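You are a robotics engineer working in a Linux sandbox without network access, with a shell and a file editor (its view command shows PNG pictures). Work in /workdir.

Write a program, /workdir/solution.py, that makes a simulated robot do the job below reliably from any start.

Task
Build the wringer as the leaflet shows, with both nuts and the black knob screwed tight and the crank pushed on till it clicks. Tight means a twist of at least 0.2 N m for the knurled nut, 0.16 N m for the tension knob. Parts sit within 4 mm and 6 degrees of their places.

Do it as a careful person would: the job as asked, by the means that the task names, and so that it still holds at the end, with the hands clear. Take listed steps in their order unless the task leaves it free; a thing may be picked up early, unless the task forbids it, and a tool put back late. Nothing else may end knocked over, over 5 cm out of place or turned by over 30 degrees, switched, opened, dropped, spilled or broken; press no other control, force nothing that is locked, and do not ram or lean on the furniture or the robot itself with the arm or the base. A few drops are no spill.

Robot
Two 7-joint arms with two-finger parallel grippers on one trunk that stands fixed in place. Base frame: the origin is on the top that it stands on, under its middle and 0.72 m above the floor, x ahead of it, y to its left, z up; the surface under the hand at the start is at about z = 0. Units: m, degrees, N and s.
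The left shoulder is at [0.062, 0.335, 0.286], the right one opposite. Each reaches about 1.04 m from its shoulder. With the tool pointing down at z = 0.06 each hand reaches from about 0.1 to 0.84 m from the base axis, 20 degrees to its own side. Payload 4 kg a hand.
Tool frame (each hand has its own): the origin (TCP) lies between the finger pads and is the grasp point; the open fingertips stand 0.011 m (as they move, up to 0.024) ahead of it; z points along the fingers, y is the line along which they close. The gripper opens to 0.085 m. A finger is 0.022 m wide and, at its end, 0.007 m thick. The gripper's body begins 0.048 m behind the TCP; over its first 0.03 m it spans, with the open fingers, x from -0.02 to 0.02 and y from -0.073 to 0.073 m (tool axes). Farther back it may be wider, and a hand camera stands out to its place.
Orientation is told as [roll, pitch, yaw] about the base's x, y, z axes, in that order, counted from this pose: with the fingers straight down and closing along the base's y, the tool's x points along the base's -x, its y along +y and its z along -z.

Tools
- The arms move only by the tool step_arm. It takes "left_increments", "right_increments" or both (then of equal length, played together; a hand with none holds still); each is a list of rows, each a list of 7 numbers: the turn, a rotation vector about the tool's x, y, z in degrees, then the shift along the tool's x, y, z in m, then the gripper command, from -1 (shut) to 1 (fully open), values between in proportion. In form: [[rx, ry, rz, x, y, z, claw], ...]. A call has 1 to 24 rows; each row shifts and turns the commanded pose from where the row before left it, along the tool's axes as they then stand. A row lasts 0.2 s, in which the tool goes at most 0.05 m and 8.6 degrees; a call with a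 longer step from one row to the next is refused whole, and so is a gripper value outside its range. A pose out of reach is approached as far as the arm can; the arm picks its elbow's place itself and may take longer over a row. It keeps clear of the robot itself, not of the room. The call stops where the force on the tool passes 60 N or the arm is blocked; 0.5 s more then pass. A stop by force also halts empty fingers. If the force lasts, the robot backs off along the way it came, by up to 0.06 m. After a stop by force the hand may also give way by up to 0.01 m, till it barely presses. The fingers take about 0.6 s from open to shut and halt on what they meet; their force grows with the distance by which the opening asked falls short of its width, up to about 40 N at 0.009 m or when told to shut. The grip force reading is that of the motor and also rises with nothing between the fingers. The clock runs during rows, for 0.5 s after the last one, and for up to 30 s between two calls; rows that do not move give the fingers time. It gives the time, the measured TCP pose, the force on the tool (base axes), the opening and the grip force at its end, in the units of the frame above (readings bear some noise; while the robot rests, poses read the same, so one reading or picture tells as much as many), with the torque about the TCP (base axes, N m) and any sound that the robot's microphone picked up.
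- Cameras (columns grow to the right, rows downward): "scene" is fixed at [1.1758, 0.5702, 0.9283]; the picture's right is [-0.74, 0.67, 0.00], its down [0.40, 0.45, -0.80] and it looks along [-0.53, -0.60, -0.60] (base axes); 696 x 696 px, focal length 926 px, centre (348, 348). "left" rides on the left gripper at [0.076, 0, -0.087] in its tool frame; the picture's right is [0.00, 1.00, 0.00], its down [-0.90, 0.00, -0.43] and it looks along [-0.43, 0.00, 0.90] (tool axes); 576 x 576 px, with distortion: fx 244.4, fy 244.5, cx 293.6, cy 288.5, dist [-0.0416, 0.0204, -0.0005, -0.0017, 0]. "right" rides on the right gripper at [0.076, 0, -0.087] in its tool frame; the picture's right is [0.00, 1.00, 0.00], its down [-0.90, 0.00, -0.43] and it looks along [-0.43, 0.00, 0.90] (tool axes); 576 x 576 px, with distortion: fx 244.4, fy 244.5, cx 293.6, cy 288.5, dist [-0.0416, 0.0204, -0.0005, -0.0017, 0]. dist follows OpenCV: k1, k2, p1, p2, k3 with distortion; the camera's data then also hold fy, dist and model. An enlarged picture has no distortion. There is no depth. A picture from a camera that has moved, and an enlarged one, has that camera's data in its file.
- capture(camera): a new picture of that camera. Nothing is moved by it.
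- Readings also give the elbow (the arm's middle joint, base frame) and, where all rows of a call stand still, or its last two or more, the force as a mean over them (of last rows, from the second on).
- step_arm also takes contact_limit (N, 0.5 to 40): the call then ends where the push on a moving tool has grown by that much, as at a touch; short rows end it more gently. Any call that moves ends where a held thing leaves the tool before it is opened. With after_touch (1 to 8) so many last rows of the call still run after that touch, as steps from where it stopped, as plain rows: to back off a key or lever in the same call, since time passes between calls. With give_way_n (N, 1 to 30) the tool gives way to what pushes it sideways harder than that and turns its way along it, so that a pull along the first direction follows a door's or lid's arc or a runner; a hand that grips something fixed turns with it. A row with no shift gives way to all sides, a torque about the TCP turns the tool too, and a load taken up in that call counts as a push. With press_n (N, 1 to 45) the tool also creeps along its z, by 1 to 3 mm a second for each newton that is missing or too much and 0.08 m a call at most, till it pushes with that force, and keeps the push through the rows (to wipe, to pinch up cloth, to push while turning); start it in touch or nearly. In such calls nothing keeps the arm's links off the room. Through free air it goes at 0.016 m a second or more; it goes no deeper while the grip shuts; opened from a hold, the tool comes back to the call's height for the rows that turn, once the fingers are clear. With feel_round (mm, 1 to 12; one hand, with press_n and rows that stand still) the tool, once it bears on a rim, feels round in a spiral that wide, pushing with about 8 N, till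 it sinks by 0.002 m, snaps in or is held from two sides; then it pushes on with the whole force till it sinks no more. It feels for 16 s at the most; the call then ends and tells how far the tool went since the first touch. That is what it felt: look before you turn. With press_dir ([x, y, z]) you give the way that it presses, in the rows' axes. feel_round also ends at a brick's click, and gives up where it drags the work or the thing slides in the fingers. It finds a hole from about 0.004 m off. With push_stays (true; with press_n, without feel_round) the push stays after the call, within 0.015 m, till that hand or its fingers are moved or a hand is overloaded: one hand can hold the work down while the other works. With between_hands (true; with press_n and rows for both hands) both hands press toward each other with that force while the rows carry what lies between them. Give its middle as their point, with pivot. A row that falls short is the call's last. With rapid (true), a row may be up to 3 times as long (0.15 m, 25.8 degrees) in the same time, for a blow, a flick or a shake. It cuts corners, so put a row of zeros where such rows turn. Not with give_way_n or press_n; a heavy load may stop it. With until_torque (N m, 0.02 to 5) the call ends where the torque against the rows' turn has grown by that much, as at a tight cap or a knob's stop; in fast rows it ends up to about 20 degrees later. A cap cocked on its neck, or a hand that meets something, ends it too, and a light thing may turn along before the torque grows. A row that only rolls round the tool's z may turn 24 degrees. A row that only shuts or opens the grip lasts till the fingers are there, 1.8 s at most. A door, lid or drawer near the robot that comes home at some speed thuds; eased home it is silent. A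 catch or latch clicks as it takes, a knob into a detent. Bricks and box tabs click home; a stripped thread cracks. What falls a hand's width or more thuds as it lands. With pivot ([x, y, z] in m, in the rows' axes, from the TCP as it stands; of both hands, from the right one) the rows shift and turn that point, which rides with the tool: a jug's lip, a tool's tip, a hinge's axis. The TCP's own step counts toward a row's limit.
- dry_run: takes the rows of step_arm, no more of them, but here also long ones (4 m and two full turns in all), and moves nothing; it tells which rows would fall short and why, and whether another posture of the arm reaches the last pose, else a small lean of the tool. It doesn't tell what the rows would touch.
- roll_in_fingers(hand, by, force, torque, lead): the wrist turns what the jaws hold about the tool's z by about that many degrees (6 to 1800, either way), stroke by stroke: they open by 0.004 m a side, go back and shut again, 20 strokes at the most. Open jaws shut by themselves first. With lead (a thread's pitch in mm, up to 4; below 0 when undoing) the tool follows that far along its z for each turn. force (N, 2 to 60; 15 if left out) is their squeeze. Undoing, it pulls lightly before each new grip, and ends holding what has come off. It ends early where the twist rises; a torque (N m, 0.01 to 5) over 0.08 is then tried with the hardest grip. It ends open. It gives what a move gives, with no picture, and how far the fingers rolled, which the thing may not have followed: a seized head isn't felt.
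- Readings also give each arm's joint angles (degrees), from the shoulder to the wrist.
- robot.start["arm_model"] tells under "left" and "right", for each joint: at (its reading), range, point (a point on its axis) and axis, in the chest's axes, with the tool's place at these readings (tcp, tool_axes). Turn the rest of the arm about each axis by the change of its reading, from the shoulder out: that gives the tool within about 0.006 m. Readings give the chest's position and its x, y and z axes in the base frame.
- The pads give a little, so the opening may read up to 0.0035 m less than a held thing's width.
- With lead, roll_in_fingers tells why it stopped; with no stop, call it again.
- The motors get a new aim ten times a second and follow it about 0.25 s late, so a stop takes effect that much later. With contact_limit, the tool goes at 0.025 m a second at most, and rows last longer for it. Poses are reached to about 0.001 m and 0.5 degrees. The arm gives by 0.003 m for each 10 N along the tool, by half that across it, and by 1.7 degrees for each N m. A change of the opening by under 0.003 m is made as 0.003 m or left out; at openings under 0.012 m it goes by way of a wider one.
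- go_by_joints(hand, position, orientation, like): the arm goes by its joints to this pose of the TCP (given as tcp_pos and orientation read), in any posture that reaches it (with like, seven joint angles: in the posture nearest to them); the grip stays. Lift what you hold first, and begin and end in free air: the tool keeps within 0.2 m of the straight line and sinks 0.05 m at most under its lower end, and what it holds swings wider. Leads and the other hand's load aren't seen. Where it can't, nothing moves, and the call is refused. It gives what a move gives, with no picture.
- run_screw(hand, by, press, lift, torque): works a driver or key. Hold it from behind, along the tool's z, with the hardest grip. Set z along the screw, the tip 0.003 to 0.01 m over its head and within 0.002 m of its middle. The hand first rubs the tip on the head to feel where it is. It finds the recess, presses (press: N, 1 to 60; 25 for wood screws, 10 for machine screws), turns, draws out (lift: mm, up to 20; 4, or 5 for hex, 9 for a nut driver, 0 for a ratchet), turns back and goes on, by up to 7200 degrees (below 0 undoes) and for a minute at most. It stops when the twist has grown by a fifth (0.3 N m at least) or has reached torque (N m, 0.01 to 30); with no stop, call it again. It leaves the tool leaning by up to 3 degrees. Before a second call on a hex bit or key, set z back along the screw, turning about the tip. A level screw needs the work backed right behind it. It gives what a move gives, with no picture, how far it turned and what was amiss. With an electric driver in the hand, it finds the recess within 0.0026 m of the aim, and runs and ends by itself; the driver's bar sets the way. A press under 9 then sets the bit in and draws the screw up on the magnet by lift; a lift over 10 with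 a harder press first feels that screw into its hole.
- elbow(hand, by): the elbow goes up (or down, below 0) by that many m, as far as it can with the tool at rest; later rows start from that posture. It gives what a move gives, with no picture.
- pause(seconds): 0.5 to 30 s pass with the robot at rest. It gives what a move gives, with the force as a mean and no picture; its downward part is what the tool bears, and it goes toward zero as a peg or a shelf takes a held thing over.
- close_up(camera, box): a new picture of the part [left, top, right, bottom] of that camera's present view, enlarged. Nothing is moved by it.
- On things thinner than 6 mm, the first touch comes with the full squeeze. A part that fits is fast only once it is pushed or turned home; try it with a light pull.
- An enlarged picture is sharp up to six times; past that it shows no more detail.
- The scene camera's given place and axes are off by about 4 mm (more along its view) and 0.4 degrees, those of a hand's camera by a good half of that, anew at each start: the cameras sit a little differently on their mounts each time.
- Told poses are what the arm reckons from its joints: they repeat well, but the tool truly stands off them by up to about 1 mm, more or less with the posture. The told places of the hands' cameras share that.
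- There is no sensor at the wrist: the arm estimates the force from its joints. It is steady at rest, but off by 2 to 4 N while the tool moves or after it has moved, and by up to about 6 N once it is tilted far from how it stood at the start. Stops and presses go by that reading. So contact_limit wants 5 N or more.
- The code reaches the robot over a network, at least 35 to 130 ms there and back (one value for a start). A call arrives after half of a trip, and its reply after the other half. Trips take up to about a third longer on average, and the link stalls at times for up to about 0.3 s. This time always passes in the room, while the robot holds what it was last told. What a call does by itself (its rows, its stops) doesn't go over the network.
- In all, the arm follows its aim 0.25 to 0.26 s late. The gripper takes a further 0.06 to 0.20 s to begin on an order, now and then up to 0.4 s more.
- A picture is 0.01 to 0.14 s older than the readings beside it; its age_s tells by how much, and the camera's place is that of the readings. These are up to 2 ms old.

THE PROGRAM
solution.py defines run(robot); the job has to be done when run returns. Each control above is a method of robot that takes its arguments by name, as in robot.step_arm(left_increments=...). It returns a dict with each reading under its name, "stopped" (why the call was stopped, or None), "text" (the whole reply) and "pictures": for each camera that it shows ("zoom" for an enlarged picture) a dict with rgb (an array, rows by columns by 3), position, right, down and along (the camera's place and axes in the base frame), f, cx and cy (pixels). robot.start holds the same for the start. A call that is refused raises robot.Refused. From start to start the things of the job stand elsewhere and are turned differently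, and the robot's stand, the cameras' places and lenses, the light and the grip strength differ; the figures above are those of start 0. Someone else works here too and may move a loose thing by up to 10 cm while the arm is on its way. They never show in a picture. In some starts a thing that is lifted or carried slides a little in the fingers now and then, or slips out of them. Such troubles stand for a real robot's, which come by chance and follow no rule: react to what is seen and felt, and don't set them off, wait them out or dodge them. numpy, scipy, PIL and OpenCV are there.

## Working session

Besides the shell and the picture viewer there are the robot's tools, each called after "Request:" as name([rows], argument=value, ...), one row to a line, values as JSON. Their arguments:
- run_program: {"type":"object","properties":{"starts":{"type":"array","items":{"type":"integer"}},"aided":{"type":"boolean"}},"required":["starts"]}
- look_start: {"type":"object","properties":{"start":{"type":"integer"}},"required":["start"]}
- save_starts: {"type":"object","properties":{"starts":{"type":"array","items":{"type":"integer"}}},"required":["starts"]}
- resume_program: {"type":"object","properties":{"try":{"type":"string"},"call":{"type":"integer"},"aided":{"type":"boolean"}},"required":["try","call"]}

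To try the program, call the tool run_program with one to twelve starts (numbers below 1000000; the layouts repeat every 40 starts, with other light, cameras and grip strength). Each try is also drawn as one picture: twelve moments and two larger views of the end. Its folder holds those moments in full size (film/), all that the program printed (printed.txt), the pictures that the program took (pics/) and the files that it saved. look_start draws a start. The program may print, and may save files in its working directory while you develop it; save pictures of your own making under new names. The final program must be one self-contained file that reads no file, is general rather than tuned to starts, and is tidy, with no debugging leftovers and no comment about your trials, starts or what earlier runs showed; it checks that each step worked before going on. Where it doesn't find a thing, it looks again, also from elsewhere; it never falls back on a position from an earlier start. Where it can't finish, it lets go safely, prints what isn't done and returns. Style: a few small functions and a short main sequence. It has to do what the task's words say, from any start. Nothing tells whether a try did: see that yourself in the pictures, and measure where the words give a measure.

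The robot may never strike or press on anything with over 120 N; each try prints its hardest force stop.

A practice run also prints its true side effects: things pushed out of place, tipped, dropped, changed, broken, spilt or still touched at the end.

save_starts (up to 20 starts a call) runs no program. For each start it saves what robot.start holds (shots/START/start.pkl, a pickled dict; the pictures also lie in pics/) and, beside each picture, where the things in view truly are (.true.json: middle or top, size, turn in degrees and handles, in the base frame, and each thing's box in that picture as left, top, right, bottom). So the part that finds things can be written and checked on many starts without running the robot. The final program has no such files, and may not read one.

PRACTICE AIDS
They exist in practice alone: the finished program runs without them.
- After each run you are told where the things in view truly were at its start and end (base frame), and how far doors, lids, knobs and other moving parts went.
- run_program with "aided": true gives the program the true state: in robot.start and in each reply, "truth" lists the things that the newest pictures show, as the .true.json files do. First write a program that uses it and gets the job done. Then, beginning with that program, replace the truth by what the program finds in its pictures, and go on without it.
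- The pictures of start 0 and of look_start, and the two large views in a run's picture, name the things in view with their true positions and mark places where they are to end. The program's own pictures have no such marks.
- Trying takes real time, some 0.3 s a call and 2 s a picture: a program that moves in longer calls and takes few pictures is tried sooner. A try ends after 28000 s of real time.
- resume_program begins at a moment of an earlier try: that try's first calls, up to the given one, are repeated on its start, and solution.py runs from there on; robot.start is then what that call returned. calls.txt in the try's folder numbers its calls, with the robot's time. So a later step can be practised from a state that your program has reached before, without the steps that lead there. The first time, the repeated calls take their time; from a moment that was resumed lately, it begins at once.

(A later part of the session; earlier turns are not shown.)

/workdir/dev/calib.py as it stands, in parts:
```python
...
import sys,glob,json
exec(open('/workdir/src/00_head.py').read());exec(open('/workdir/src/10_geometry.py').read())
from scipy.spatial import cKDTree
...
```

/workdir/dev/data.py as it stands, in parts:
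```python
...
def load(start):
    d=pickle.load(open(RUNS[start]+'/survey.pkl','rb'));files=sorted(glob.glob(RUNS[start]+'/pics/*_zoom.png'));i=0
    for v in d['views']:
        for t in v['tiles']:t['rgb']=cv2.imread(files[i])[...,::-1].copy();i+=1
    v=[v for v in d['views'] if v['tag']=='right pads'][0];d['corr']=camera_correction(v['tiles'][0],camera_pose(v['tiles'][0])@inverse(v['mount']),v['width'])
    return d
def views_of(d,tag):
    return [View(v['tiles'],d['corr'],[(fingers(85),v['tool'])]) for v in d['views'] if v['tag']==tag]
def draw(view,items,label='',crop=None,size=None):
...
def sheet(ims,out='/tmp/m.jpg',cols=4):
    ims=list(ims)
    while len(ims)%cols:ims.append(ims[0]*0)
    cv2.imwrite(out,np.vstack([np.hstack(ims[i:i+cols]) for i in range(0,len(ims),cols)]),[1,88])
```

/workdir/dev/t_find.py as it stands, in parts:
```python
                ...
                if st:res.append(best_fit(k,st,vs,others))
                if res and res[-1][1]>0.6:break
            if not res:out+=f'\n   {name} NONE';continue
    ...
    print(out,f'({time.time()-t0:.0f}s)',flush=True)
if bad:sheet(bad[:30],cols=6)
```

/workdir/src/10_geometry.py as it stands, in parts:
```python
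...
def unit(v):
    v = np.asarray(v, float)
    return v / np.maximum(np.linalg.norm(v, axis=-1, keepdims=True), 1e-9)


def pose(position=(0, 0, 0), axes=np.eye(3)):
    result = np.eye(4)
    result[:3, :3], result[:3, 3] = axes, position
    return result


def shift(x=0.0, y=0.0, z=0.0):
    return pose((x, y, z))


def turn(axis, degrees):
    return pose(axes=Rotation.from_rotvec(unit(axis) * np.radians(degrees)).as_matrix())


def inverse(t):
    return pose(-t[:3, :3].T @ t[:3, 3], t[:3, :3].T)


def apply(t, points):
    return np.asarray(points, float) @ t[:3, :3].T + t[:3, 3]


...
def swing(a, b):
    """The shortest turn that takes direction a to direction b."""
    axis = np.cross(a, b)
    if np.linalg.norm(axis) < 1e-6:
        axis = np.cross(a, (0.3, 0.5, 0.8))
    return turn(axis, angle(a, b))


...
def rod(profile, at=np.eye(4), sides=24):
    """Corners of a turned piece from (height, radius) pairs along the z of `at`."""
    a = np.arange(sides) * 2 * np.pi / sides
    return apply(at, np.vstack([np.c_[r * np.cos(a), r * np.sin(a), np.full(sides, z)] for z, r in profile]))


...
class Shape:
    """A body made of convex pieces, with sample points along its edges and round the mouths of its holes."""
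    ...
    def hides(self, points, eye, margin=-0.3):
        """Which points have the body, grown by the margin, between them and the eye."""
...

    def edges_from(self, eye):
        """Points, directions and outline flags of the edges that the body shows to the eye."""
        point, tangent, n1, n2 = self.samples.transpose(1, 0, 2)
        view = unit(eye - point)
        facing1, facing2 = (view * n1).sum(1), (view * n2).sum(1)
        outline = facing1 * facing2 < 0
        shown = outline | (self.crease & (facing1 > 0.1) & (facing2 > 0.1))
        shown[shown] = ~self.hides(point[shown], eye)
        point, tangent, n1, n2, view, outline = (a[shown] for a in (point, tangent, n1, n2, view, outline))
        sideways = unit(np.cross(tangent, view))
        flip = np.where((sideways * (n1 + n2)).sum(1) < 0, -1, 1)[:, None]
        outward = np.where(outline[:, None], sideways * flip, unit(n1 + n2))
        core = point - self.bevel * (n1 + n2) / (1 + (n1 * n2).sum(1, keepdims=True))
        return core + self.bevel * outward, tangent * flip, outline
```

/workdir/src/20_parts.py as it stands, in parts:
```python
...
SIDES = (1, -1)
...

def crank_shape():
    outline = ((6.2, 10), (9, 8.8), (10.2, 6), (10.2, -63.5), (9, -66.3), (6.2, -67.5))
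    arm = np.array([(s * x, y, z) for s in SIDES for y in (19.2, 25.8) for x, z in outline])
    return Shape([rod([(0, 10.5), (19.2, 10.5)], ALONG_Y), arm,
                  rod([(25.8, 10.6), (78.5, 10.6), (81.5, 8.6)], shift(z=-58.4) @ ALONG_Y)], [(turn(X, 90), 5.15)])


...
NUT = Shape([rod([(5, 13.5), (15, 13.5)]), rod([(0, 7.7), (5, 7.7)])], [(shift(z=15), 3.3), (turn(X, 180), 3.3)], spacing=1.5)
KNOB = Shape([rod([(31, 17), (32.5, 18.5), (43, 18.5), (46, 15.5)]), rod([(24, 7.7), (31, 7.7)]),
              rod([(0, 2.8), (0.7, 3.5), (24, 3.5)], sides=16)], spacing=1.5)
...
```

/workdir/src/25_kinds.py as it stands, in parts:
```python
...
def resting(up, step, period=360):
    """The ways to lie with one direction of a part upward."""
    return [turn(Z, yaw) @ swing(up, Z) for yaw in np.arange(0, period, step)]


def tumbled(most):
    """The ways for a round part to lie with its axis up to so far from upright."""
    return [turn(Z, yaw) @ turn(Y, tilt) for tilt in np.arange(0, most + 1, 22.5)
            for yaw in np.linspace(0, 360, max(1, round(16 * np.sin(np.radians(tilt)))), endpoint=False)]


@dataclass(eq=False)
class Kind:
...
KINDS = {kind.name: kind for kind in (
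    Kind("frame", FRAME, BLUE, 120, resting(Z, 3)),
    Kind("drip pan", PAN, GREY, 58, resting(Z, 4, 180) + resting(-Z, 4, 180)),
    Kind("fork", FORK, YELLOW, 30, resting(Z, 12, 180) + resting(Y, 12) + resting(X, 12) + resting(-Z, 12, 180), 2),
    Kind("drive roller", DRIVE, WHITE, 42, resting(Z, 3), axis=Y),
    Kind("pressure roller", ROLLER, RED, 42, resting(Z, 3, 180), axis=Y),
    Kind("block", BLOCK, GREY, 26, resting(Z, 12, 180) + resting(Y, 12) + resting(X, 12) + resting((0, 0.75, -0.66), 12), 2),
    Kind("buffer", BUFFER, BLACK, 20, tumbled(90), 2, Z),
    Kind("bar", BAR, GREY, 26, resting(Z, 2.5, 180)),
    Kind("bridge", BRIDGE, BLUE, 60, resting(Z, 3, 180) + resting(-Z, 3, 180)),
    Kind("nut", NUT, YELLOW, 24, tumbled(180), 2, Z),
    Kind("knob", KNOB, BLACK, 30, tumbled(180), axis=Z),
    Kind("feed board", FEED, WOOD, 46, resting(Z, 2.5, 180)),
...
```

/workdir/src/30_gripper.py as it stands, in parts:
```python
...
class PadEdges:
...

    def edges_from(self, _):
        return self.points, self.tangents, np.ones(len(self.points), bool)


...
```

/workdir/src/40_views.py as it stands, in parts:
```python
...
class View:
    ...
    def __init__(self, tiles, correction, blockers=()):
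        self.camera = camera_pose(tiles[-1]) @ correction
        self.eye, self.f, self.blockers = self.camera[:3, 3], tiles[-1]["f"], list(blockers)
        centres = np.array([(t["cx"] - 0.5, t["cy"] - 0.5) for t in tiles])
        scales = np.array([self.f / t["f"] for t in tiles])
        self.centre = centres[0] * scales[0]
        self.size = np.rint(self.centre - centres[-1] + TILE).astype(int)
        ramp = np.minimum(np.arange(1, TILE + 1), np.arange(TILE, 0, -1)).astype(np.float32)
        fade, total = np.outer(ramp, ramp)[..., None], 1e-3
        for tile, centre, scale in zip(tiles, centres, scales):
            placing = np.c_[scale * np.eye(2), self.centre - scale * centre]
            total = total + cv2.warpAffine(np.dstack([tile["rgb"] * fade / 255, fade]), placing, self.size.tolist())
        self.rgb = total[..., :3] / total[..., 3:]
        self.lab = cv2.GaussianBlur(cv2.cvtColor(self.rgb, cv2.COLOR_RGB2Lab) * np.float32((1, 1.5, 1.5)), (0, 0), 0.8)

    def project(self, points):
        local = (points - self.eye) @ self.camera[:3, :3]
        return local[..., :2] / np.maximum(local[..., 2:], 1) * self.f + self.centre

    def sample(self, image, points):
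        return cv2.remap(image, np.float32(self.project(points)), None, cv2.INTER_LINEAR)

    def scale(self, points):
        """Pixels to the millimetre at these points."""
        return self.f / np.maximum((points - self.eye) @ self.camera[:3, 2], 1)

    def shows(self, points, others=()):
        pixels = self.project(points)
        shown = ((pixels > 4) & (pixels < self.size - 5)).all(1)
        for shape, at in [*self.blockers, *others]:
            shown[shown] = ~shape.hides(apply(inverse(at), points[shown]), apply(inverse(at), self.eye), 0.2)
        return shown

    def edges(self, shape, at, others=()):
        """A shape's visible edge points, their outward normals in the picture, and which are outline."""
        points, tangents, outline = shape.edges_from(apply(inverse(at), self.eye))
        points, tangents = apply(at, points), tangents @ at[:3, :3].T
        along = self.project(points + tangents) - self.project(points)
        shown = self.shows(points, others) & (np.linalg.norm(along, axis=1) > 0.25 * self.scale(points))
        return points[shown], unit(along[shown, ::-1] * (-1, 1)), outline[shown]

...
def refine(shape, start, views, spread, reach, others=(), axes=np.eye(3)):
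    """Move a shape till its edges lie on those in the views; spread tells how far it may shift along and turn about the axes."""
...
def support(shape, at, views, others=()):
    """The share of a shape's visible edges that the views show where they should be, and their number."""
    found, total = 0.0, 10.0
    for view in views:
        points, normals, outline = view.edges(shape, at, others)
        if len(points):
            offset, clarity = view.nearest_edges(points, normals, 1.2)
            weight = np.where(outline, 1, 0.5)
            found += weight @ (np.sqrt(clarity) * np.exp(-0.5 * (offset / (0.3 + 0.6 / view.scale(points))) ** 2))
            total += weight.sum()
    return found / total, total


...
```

View /tmp/m.jpg

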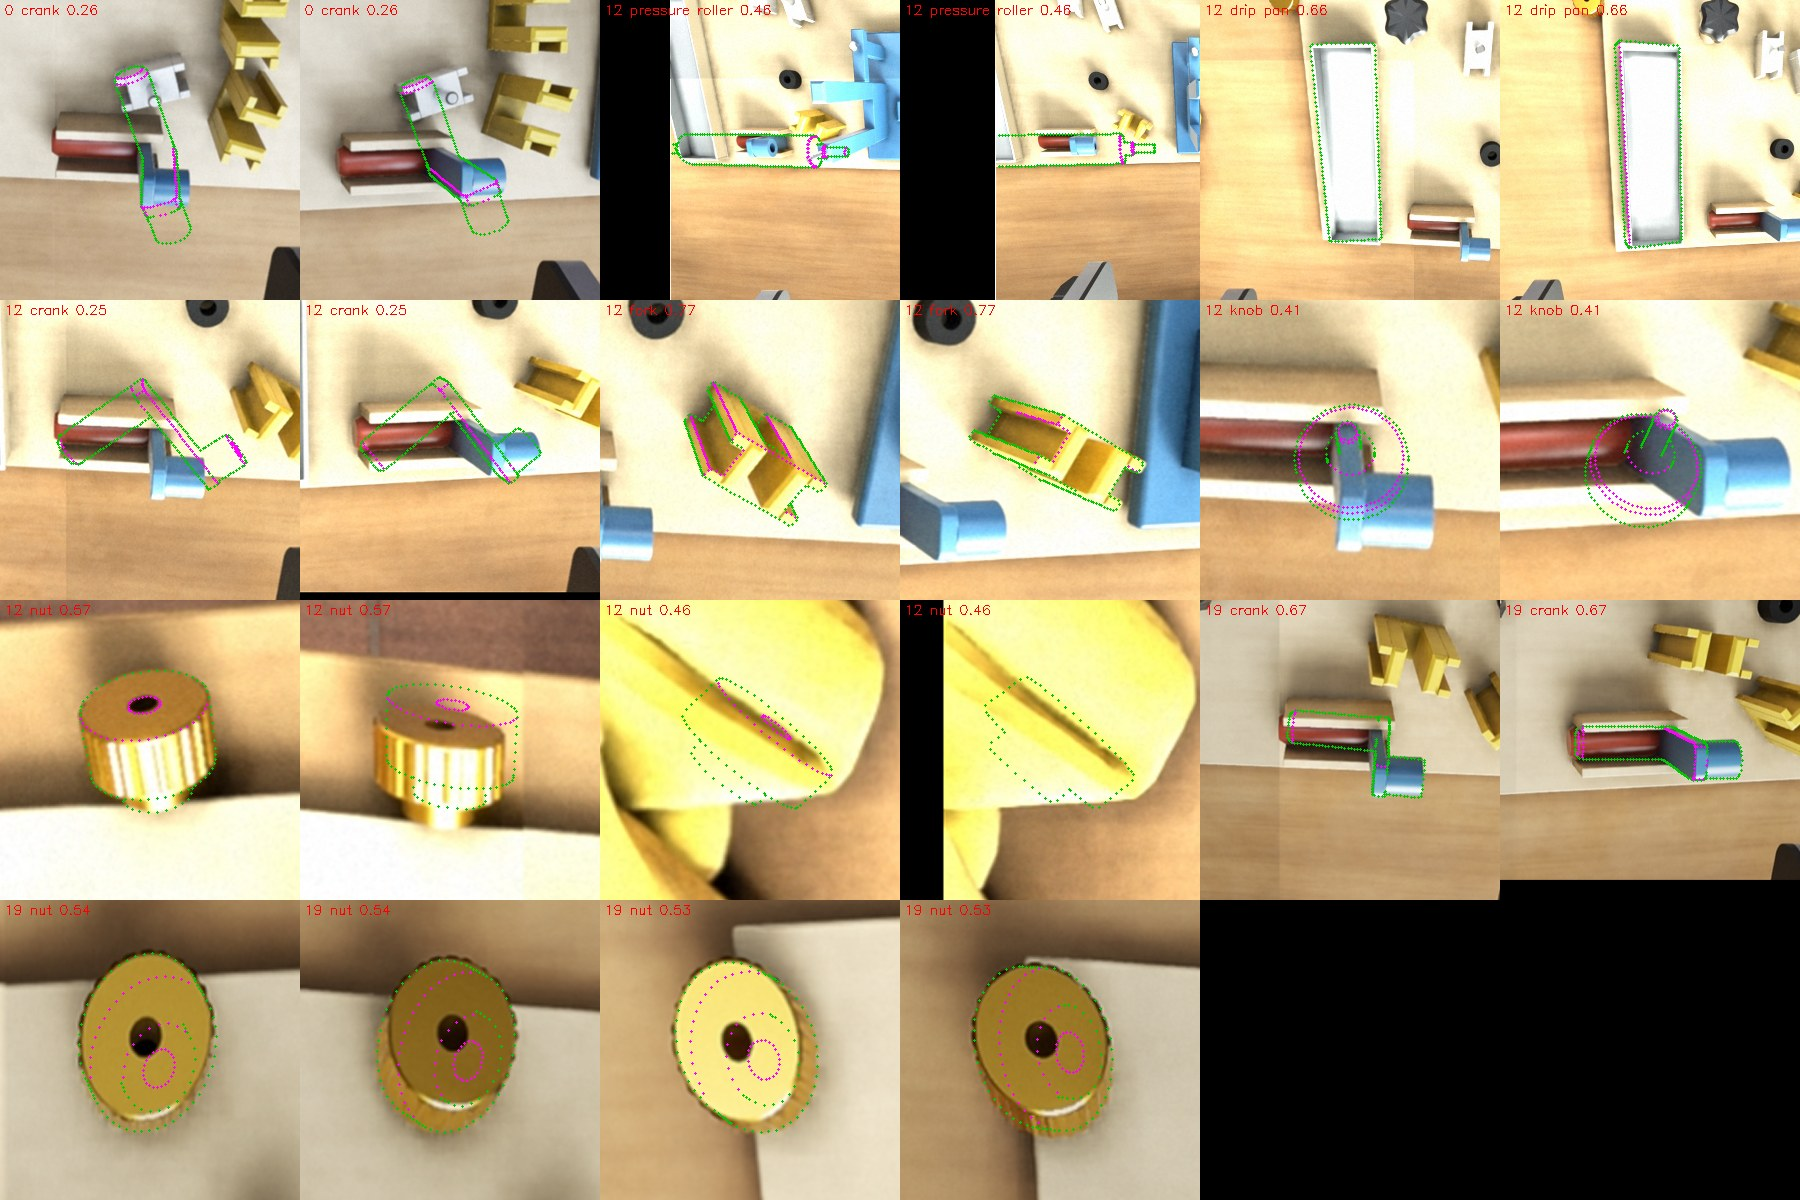

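```bash
cd /workdir; python3 - <<'EOF'
exec(open('/workdir/dev/data.py').read())
ims=[]
for s in(35,12):
    d=load(s);vs=views_of(d,'small');at=d['F']@shift(153,325,13);at=refine(KNOB,at,vs,(3,3,.3,.3,.3,1),3)
    ims+=[draw(v,[(KNOB,at)],s,(apply(at,(0,0,40)),27),450) for v in vs]
sheet(ims)
EOF
```

```text
(no output)
```

View /tmp/m.jpg

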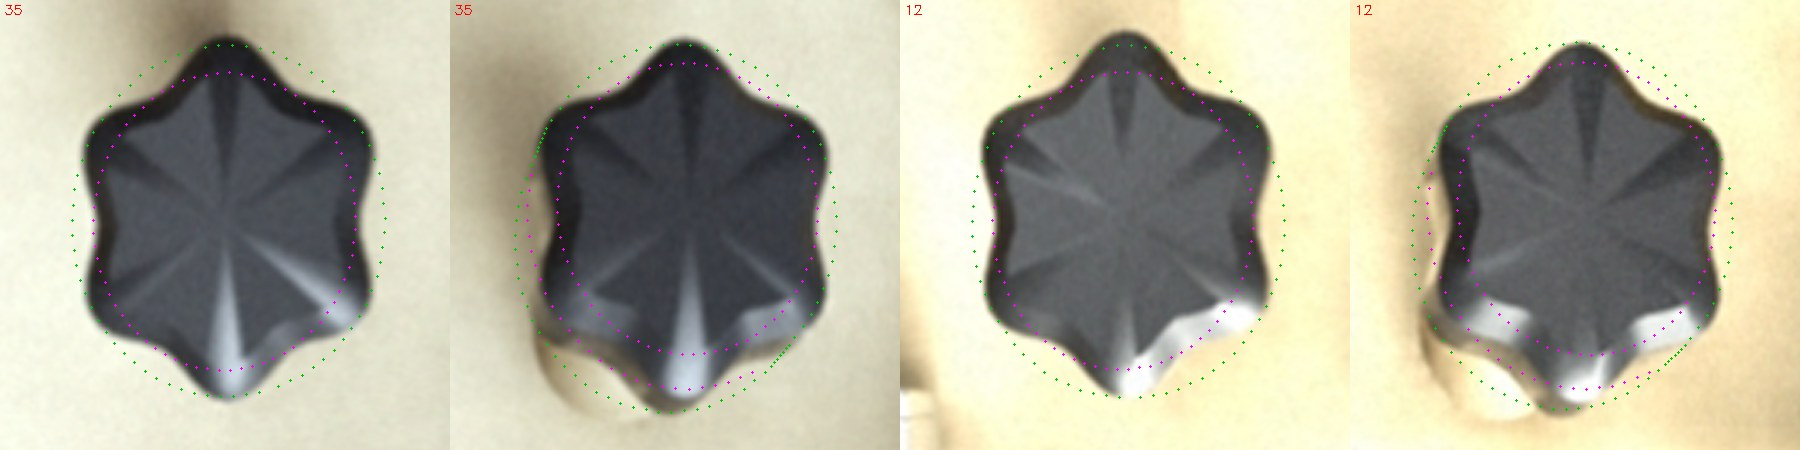

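```bash
cd /workdir; python3 - <<'EOF'
s=open('src/20_parts.py').read()
a=s.index("KNOB = Shape(");b=s.index("FEED = ")
s=s[:a]+"KNOB = knob_shape()\n"+s[b:]
s=s.replace('''def crank_shape():''','''def knob_shape():
    lobes = np.array([(s * x * k, t * y * k, z) for s in SIDES for t in SIDES for x, y in ((1.2, 19.2), (3.3, 18.2), (7.8, 13.5))
                      for z, k in ((31, 0.93), (32.5, 1), (43, 1), (46, 0.84))])
    return Shape([apply(turn(Z, a), lobes) for a in (0, 60, 120)]
                 + [rod([(24, 7.7), (31, 7.7)]), rod([(0, 2.8), (0.7, 3.5), (24, 3.5)], sides=16)], spacing=1.5)


def crank_shape():''')
open('src/20_parts.py','w').write(s)
s=open('src/10_geometry.py').read()
s=s.replace("def edges_from(self, eye):","def edges_from(self, eye, most):").replace('''        shown = outline | (self.crease & (facing1 > 0.1) & (facing2 > 0.1))
        shown[shown] = ~self.hides(point[shown], eye)
''','''        shown = np.flatnonzero(outline | (self.crease & (facing1 > 0.1) & (facing2 > 0.1)))
        shown = shown[::1 + len(shown) // most]
        shown = shown[~self.hides(point[shown], eye)]
''').replace('''"""Points, directions and outline flags of the edges that the body shows to the eye."""''','''"""Points, directions and outline flags of the edges that the body shows to the eye, up to so many."""''')
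open('src/10_geometry.py','w').write(s)
s=open('src/30_gripper.py').read()
s=s.replace("def edges_from(self, _):","def edges_from(self, *_):")
open('src/30_gripper.py','w').write(s)
s=open('src/40_views.py').read()
s=s.replace("def edges(self, shape, at, others=()):","def edges(self, shape, at, others=(), most=900):").replace("shape.edges_from(apply(inverse(at), self.eye))","shape.edges_from(apply(inverse(at), self.eye), most)")
open('src/40_views.py','w').write(s)
s=open('src/25_kinds.py').read()
s=s.replace('''    return [turn(Z, yaw) @ swing(up, Z) for yaw in np.arange(0, period, step)]''','''    return [[turn(Z, yaw) @ swing(up, Z) for yaw in np.arange(0, period, step)]]''')
a=s.index("def tumbled");b=s.index("@dataclass")
s=s[:a]+'''def tumbled(*tilts):
    """The ways for a round part to lie with its axis so far from upright."""
    return [[turn(Z, yaw) @ turn(Y, tilt) for yaw in np.arange(0, 360, 18 / max(np.sin(np.radians(tilt)), 0.05))] for tilt in tilts]


'''+s[b:]
s=s.replace("tumbled(90)","tumbled(0, 25, 50, 90)").replace("24, tumbled(180)","24, tumbled(0, 22, 45, 68, 90, 140, 180)").replace("tumbled(180), axis=Z)","resting(Z, 12, 60) + resting(-Z, 12, 60) + tumbled(67, 90, 110))").replace("resting(Z, 3)),\n    Kind(\"drip","resting(Z, 4)),\n    Kind(\"drip")
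open('src/25_kinds.py','w').write(s)
EOF
cat > src/45_search.py <<'EOF'

# ---------------------------------------------------------------- finding parts


def laid(kind, rest, floor):
    """Where a part's anchor lies from its origin, and how high the origin is, when it rests on a floor."""
    return apply(rest, kind.shape.pieces[0].mean(0)), floor - apply(rest, kind.shape.corners)[:, 2].min()


def colour_patches(kind, views, tints, middle, reach):
    """Groups of spots over the bench, the clearest first, where a part's colour stands out."""
    step = np.clip(kind.girth / 10, 2.2, 6)
    line = np.arange(-reach, reach, step)
    anchor, height = laid(kind, kind.rests[0][0], 9)
    grid = np.stack(np.meshgrid(middle[0] + line, middle[1] + line, anchor[2] + height), -1)[:, :, 0]
    share = np.mean([view.sample(tint, grid) for view, tint in zip(views, tints)], axis=0)
    near, far = (cv2.GaussianBlur(share, (0, 0), kind.girth / step * k) for k in (0.2, 0.9))
    count, labels = cv2.connectedComponents(np.uint8(near - far > 0.1))
    patches = [p for p in (labels == i for i in range(1, count)) if p.sum() * step ** 2 > 0.2 * kind.girth * kind.shape.radius]
    patches.sort(key=lambda p: -(near - far)[p].max())
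    return [grid[p][::1 + p.sum() // 700] for p in patches[:6]]


def outline_scores(kind, view, tint, at, moves):
    """How well a part's edges part its colour from the surroundings, for each of the shifts from a pose."""
    points, normals, outline = view.edges(kind.shape, at, most=110)
    if len(points) < 8:
        return np.zeros(len(moves))
    across = np.clip(kind.shape.radius / 35, 1.4, 4) * normals @ view.camera[:3, :2].T
    inner, outer = (np.float32(points + s * across) + np.float32(moves[:, None]) for s in (-1, 1))
    contrast = np.minimum(np.linalg.norm(view.sample(view.lab, inner) - view.sample(view.lab, outer), axis=2) / 12, 1)
    return (contrast * (0.5 + view.sample(tint, inner)) - 0.4 * outline * view.sample(tint, outer) - 0.4).mean(1)


def rough_poses(kind, views, tints, spots, floors):
    """The likeliest poses over these spots, a few for each way that the part may rest."""
    sight = unit(np.mean([view.eye for view in views], axis=0) - spots.mean(0))
    poses = []
    for group in kind.rests:
        ranked = []
        for rest, floor in itertools.product(group, floors):
            anchor, height = laid(kind, rest, floor)
            places = spots + sight * (anchor[2] + height - spots[0, 2]) / sight[2] - anchor
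            at = pose(places.mean(0)) @ rest
            score = sum(outline_scores(kind, view, tint, at, places - at[:3, 3]) for view, tint in zip(views, tints))
            ranked.append((score.max(), pose(places[score.argmax()]) @ rest))
        poses += sorted(ranked, key=lambda r: -r[0])[:max(2, 6 // len(kind.rests))]
    best = max(score for score, _ in poses)
    return [at for score, at in poses if score > max(0.45 * best, 0.05)]


def best_fit(kind, starts, views, others):
    """The best of the fits from several rough poses, and the share of its edges that are seen."""
    reach = np.clip(kind.shape.radius / 18, 3, 7)
    fits = [refine(kind.shape, at, views, (6, 6, 8, 12, 12, 10), reach, others) for at in starts]
    scores = [support(kind.shape, at, views, others) for at in fits]
    best = np.argmax([(share - 0.4) * np.sqrt(total) for share, total in scores])
    return fits[best], scores[best][0]
EOF
sed -i "s/st=rough_poses(k,vs,tints,spots,.*/st=rough_poses(k,vs,tints,spots,(11,) if name=='frame' else (5,16) if k.shape.radius>120 else (0,9))/" dev/t_find.py
sed -i 's/local = (points - self.eye) @ self.camera\[:3, :3\]/local = (points - self.eye) @ self.camera[:3, :3]/' src/40_views.py
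OMP_NUM_THREADS=1 python3 -m cProfile -o /tmp/prof dev/t_find.py 0 12 19; python3 -c "
import pstats;pstats.Stats('/tmp/prof').sort_stats('tottime').print_stats(10)" | tail -16 | cut -c1-150
```

```text
0: frame 0.70 pressu 0.77 drive  0.78[6s] **bridge 0.64 e7 t178/17[5s] bar 0.80#2[5s] feed b 0.77[4s] drip p 0.60#3[5s] crank 0.77 fork 0.85#2 fork 0.84#2[3s] knob 0.58#6[5s] block 0.78 block 0.78 buffer 0.88 buffer 0.87 nut 0.75 nut 0.79 (48s)
12: frame 0.74[3s] pressu 0.81 drive  0.75[4s] bridge 0.82[6s] bar 0.78#2[6s] **feed b 0.61 e197 t34/0 **drip p 0.63 e7 t167/0#3[6s] crank 0.76 fork 0.82#2 fork 0.71#2 knob 0.48#6[4s] block 0.75#3[7s] block 0.66#4[10s] buffer 0.65 buffer 0.89 nut 0.61 **nut 0.56 e9 t46/48#4[4s] (62s)
19: frame 0.73 pressu 0.82 drive  0.79[5s] **bridge 0.58 e7 t177/19#2[6s] **bar 0.68 e277 t32/0#2[4s] feed b 0.82[4s] drip p 0.64[3s] crank 0.83 fork 0.86#2 fork 0.86#2 knob 0.65 block 0.83 block 0.81 buffer 0.89 buffer 0.89 nut 0.84 **nut 0.77 e5 t3/0 (41s)
   Ordered by: internal time
   List reduced from 2299 to 10 due to restriction <10>

   ncalls  tottime  percall  cumtime  percall filename:lineno(function)
   253926   52.024    0.000   52.024    0.000 /workdir/src/40_views.py:31(project)
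   145888   34.795    0.000   34.795    0.000 {remap}
  1383976   13.143    0.000   13.143    0.000 {method 'reduce' of 'numpy.ufunc' objects}
    88905   10.888    0.000   10.888    0.000 /workdir/src/45_search.py:30(<genexpr>)
   181200    8.219    0.000   15.519    0.000 /workdir/src/10_geometry.py:112(hides)
   167676    3.028    0.000    3.028    0.000 {method 'reduceat' of 'numpy.ufunc' objects}
    39100    3.010    0.000   15.513    0.000 /workdir/src/10_geometry.py:127(edges_from)
    30020    2.503    0.000  126.668    0.004 /workdir/src/45_search.py:24(outline_scores)
   402013    1.438    0.000    1.510    0.000 /workdir/src/10_geometry.py:29(apply)
```

```bash
cd /workdir; python3 - <<'EOF'
s=open('src/40_views.py').read()
a=s.index("    def project");b=s.index("    def scale")
s=s[:a]+'''    def project(self, points):
        if not points.size:
            return points[..., :2]
        return cv2.perspectiveTransform(points.reshape(1, -1, 3), self.projection).reshape(*points.shape[:-1], 2)

    def sample(self, image, points):
        return cv2.remap(image, self.project(np.float32(points)), None, cv2.INTER_NEAREST)

'''+s[b:]
s=s.replace("        ramp = np.minimum(","        self.projection = np.c_[self.f * np.eye(3, 2), (*self.centre, 1)] @ inverse(self.camera)[:3]\n        ramp = np.minimum(")
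s=s.replace("shown = ((pixels > 4) & (pixels < self.size - 5)).all(1)","shown = ((pixels > 4) & (pixels < self.size - 5)).all(1) & (self.scale(points) < self.f / 10)")
s=s.replace('''            weight = np.where(outline, 1, 0.5)
''','''            sector = np.int32(np.arctan2(*normals.T) * 4 / np.pi + 4.5) % 8
            weight = np.where(outline, 1, 0.5) / np.sqrt(np.bincount(sector)[sector] + 3)
''').replace("found, total = 0.0, 10.0","found, total = 0.0, 1.0").replace("they should be, and their number.","they should be, and how much edge that is.")
open('src/40_views.py','w').write(s)
s=open('src/45_search.py').read()
s=s.replace("step = np.clip(kind.girth / 10, 2.2, 6)","step = np.clip(kind.shape.radius / 22, 2.2, 6)").replace("p.sum() // 700","p.sum() // 500")
a=s.index("def outline_scores");b=s.index("def rough_poses")
s=s[:a]+'''def outline_scores(kind, view, layers, at, moves):
    """How well a part's edges part its colour from the surroundings, for each of the shifts from a pose."""
    points, normals, outline = view.edges(kind.shape, at, most=100)
    if len(points) < 8:
        return np.zeros(len(moves))
    across = np.clip(kind.shape.radius / 35, 1.4, 4) * normals @ view.camera[:3, :2].T
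    shifts = np.tile(np.float32(moves), len(points))
    inner, outer = (view.sample(layers, (shifts + np.float32(points + s * across).ravel()).reshape(len(moves), -1, 3)) for s in (-1, 1))
    contrast = np.minimum(cv2.transform(cv2.absdiff(inner, outer), np.array([(1, 1, 1, 0)]) / 15), 1)
    return (contrast * (0.5 + inner[..., 3]) - 0.4 * outline * outer[..., 3]).mean(1) - 0.4


'''+s[b:]
s=s.replace("    poses = []\n","    poses, layers = [], [np.dstack([view.lab, tint]) for view, tint in zip(views, tints)]\n").replace("outline_scores(kind, view, tint, at, places - at[:3, 3]) for view, tint in zip(views, tints))","outline_scores(kind, *seen, at, places - at[:3, 3]) for seen in zip(views, layers))")
open('src/45_search.py','w').write(s)
s=open('src/25_kinds.py').read()
s=s.replace("resting(Z, 4, 180) + resting(-Z, 4, 180)","resting(Z, 4, 180)").replace("resting(Z, 3, 180) + resting(-Z, 3, 180)","resting(Z, 3, 180)").replace(" + resting(-Z, 12, 180), 2)",", 2)")
open('src/25_kinds.py','w').write(s)
s=open('dev/t_find.py').read()
s=s.replace("(11,) if name=='frame' else (5,16) if k.shape.radius>120 else (0,9)","(11,) if k.shape.radius>90 else (0,9)").replace("res[-1][1]>0.6","res[-1][1]>0.7").replace("e>4.5","e>6")
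open('dev/t_find.py','w').write(s)
EOF
(OMP_NUM_THREADS=1 python3 dev/t_find.py 0 12 19 3 4 13 > /tmp/a.txt; cp /tmp/m.jpg /tmp/m1.jpg) & (sleep 1; sed 's#sheet(bad\[:30\],cols=6)#sheet(bad[:30],"/tmp/m2.jpg",6)#' dev/t_find.py > /tmp/t2.py; OMP_NUM_THREADS=1 python3 /tmp/t2.py 25 26 29 30 34 35 > /tmp/b.txt); wait; cat /tmp/a.txt /tmp/b.txt
```

```text
0: **frame 0.27 e6 t0/0 pressu 0.76 drive  0.42#3 **bridge 0.46 e9 t2/17 bar 0.74#2 feed b 0.80 drip p 0.51 crank 0.76 fork 0.84#3 fork 0.84#3 knob 0.57#6 block 0.80 block 0.79 buffer 0.91 buffer 0.90 nut 0.76 nut 0.82 (14s)
12: frame 0.74 pressu 0.81 drive  0.72 bridge 0.82 bar 0.73#2 feed b 0.80 **drip p 0.48 e4 t10/0#6 crank 0.75 fork 0.82#2 fork 0.72#2 knob 0.49#6[3s] block 0.76#3 block 0.66#5[4s] buffer 0.92#2 buffer 0.66#5 nut 0.63#6[3s] nut 0.61#5 (26s)
19: frame 0.75 pressu 0.82 drive  0.79 bridge 0.83 bar 0.79#3 feed b 0.80 drip p 0.66 crank 0.71 fork 0.85#2 fork 0.85#2 knob 0.63#6[3s] block 0.83 block 0.83 buffer 0.92 buffer 0.92 nut 0.87 nut 0.80 (13s)
3: frame 0.67 pressu 0.54 drive  0.47 bridge 0.64 bar 0.68#5 feed b 0.69#3 drip p 0.64 crank 0.70 fork 0.83#3 fork 0.86#3 knob 0.56#6 block 0.66#6[3s] block 0.53#5 buffer 0.65#5 **buffer 0.62 e6 t6/0#4 **nut 0.54 e6 t14/0#4 nut 0.52#3 (24s)
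4: frame 0.72 pressu 0.80 drive  0.75#2 bridge 0.89 bar 0.74#2 feed b 0.75#3 drip p 0.64 crank 0.77 fork 0.81#3 fork 0.83#4 **knob 0.37 e306 t69/68#6[3s] block 0.78 block 0.81 buffer 0.77 buffer 0.82 nut 0.72 nut 0.85 (15s)
13: **frame 0.30 e6 t1/0 pressu 0.49 drive  0.55#6[3s] bridge 0.60#2 bar 0.74#2 feed b 0.77 **drip p 0.72 e6 t4/5 crank 0.81 fork 0.84#4 fork 0.82#4 knob 0.51#6[3s] block 0.75 block 0.72 buffer 0.87 buffer 0.89 nut 0.65#5 nut 0.61#4 (20s)
25: frame 0.65 pressu 0.61 drive  0.65#6[3s] bridge 0.79 bar 0.77#2 feed b 0.79 drip p 0.59#4 crank 0.62 fork 0.86#3 fork 0.82#3 **knob 0.76 e359 t84/90#4 block 0.78 block 0.75 buffer 0.85 buffer 0.89 nut 0.81 nut 0.80 (15s)
26: frame 0.49 pressu 0.76 drive  0.72 bridge 0.78 bar 0.75 feed b 0.75#2 drip p 0.53#2 crank 0.68#2 fork 0.81#2 fork 0.83#3 knob 0.62#6[3s] block 0.83 block 0.82 buffer 0.83 buffer 0.86 nut 0.80 nut 0.79 (14s)
29: frame 0.74 pressu 0.85 drive  0.81 bridge 0.81 bar 0.71#2 feed b 0.67#3 drip p 0.72 crank 0.82 fork 0.88#4 fork 0.87#4 knob 0.65#6[3s] block 0.78 block 0.80 buffer 0.86 buffer 0.96 nut 0.84 nut 0.86 (15s)
30: frame 0.44 pressu 0.76 drive  0.72#2 bridge 0.78 bar 0.74#2 feed b 0.79 drip p 0.74 crank 0.78 fork 0.86#3 fork 0.87#3 knob 0.55#5[3s] block 0.83 block 0.83 buffer 0.88 buffer 0.91 nut 0.82 nut 0.73 (13s)
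34: frame 0.74 pressu 0.85 drive  0.81#3 bridge 0.85 bar 0.81#2 feed b 0.87#2 drip p 0.68 crank 0.82 fork 0.86#2 fork 0.89#3 knob 0.55#6[3s] block 0.81 block 0.74 buffer 0.86 buffer 0.90 nut 0.78#2 nut 0.68#3 (15s)
35: frame 0.67 pressu 0.80 drive  0.72#3 bridge 0.89 bar 0.65#5 feed b 0.81#2 **drip p 0.53 e11 t4/6 crank 0.59 fork 0.81#4 fork 0.81#4 knob 0.54#6[4s] block 0.74 block 0.78 buffer 0.91 buffer 0.88 nut 0.83 nut 0.86 (17s)
```

```bash
cd /workdir && ls -la . src dev && wc -l src/*.py
```

```text
.:
total 60
drwxr-xr-x  9 agent agent  4096 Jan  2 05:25 .
drwxr-xr-x 22 root  root   4096 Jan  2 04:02 ..
drwxr-xr-x  2 agent agent  4096 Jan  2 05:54 __pycache__
drwxr-xr-x  2 agent agent  4096 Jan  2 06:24 dev
drwxr-xr-x  2 agent agent  4096 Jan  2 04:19 pics
drwxr-xr-x 31 agent agent  4096 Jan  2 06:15 runs
drwxr-xr-x 42 agent agent  4096 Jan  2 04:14 shots
-rw-r--r--  1 agent agent 16373 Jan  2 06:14 solution.py
drwxr-xr-x  2 agent agent  4096 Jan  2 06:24 src
drwxr-xr-x  3 agent agent  4096 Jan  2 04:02 start0
-rw-r--r--  1 agent agent   594 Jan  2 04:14 tab.py

dev:
total 108
drwxr-xr-x 2 agent agent 4096 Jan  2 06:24 .
drwxr-xr-x 9 agent agent 4096 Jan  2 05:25 ..
-rw-r--r-- 1 agent agent 3883 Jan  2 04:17 base.py
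-rw-r--r-- 1 agent agent 1657 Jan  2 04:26 cal1.py
-rw-r--r-- 1 agent agent 6386 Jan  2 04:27 cal2.pkl
-rw-r--r-- 1 agent agent 4924 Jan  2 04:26 cal2.py
-rw-r--r-- 1 agent agent 5893 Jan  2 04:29 cal3.pkl
-rw-r--r-- 1 agent agent 1430 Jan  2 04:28 cal3.py
-rw-r--r-- 1 agent agent 5779 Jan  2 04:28 calib.py
-rw-r--r-- 1 agent agent 3602 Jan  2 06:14 collect_main.py
-rw-r--r-- 1 agent agent 1894 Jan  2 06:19 data.py
-rw-r--r-- 1 agent agent  948 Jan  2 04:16 kin.py
-rw-r--r-- 1 agent agent  681 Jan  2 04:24 meas.py
-rw-r--r-- 1 agent agent  542 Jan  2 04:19 mont.py
-rw-r--r-- 1 agent agent 2290 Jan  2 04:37 phys1.py
-rw-r--r-- 1 agent agent  806 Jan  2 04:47 phys2.py
-rw-r--r-- 1 agent agent 2858 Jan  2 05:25 phys3.py
-rw-r--r-- 1 agent agent 2155 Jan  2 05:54 phys4.py
-rw-r--r-- 1 agent agent 1337 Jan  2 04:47 phys_common.py
-rw-r--r-- 1 agent agent 3865 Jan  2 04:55 phys_lib.py
-rw-r--r-- 1 agent agent 2447 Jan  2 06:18 t_cal.py
-rw-r--r-- 1 agent agent 2311 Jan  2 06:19 t_col.py
-rw-r--r-- 1 agent agent 2372 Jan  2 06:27 t_find.py

src:
total 48
drwxr-xr-x 2 agent agent 4096 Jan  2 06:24 .
drwxr-xr-x 9 agent agent 4096 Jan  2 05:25 ..
-rw-r--r-- 1 agent agent  197 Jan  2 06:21 00_head.py
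-rw-r--r-- 1 agent agent 6388 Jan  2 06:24 10_geometry.py
-rw-r--r-- 1 agent agent 3818 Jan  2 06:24 20_parts.py
-rw-r--r-- 1 agent agent 2046 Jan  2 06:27 25_kinds.py
-rw-r--r-- 1 agent agent 3494 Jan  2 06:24 30_gripper.py
-rw-r--r-- 1 agent agent 8380 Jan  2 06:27 40_views.py
-rw-r--r-- 1 agent agent 3476 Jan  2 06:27 45_search.py
    9 src/00_head.py
  142 src/10_geometry.py
   72 src/20_parts.py
   47 src/25_kinds.py
   73 src/30_gripper.py
  144 src/40_views.py
   59 src/45_search.py
  546 total
```

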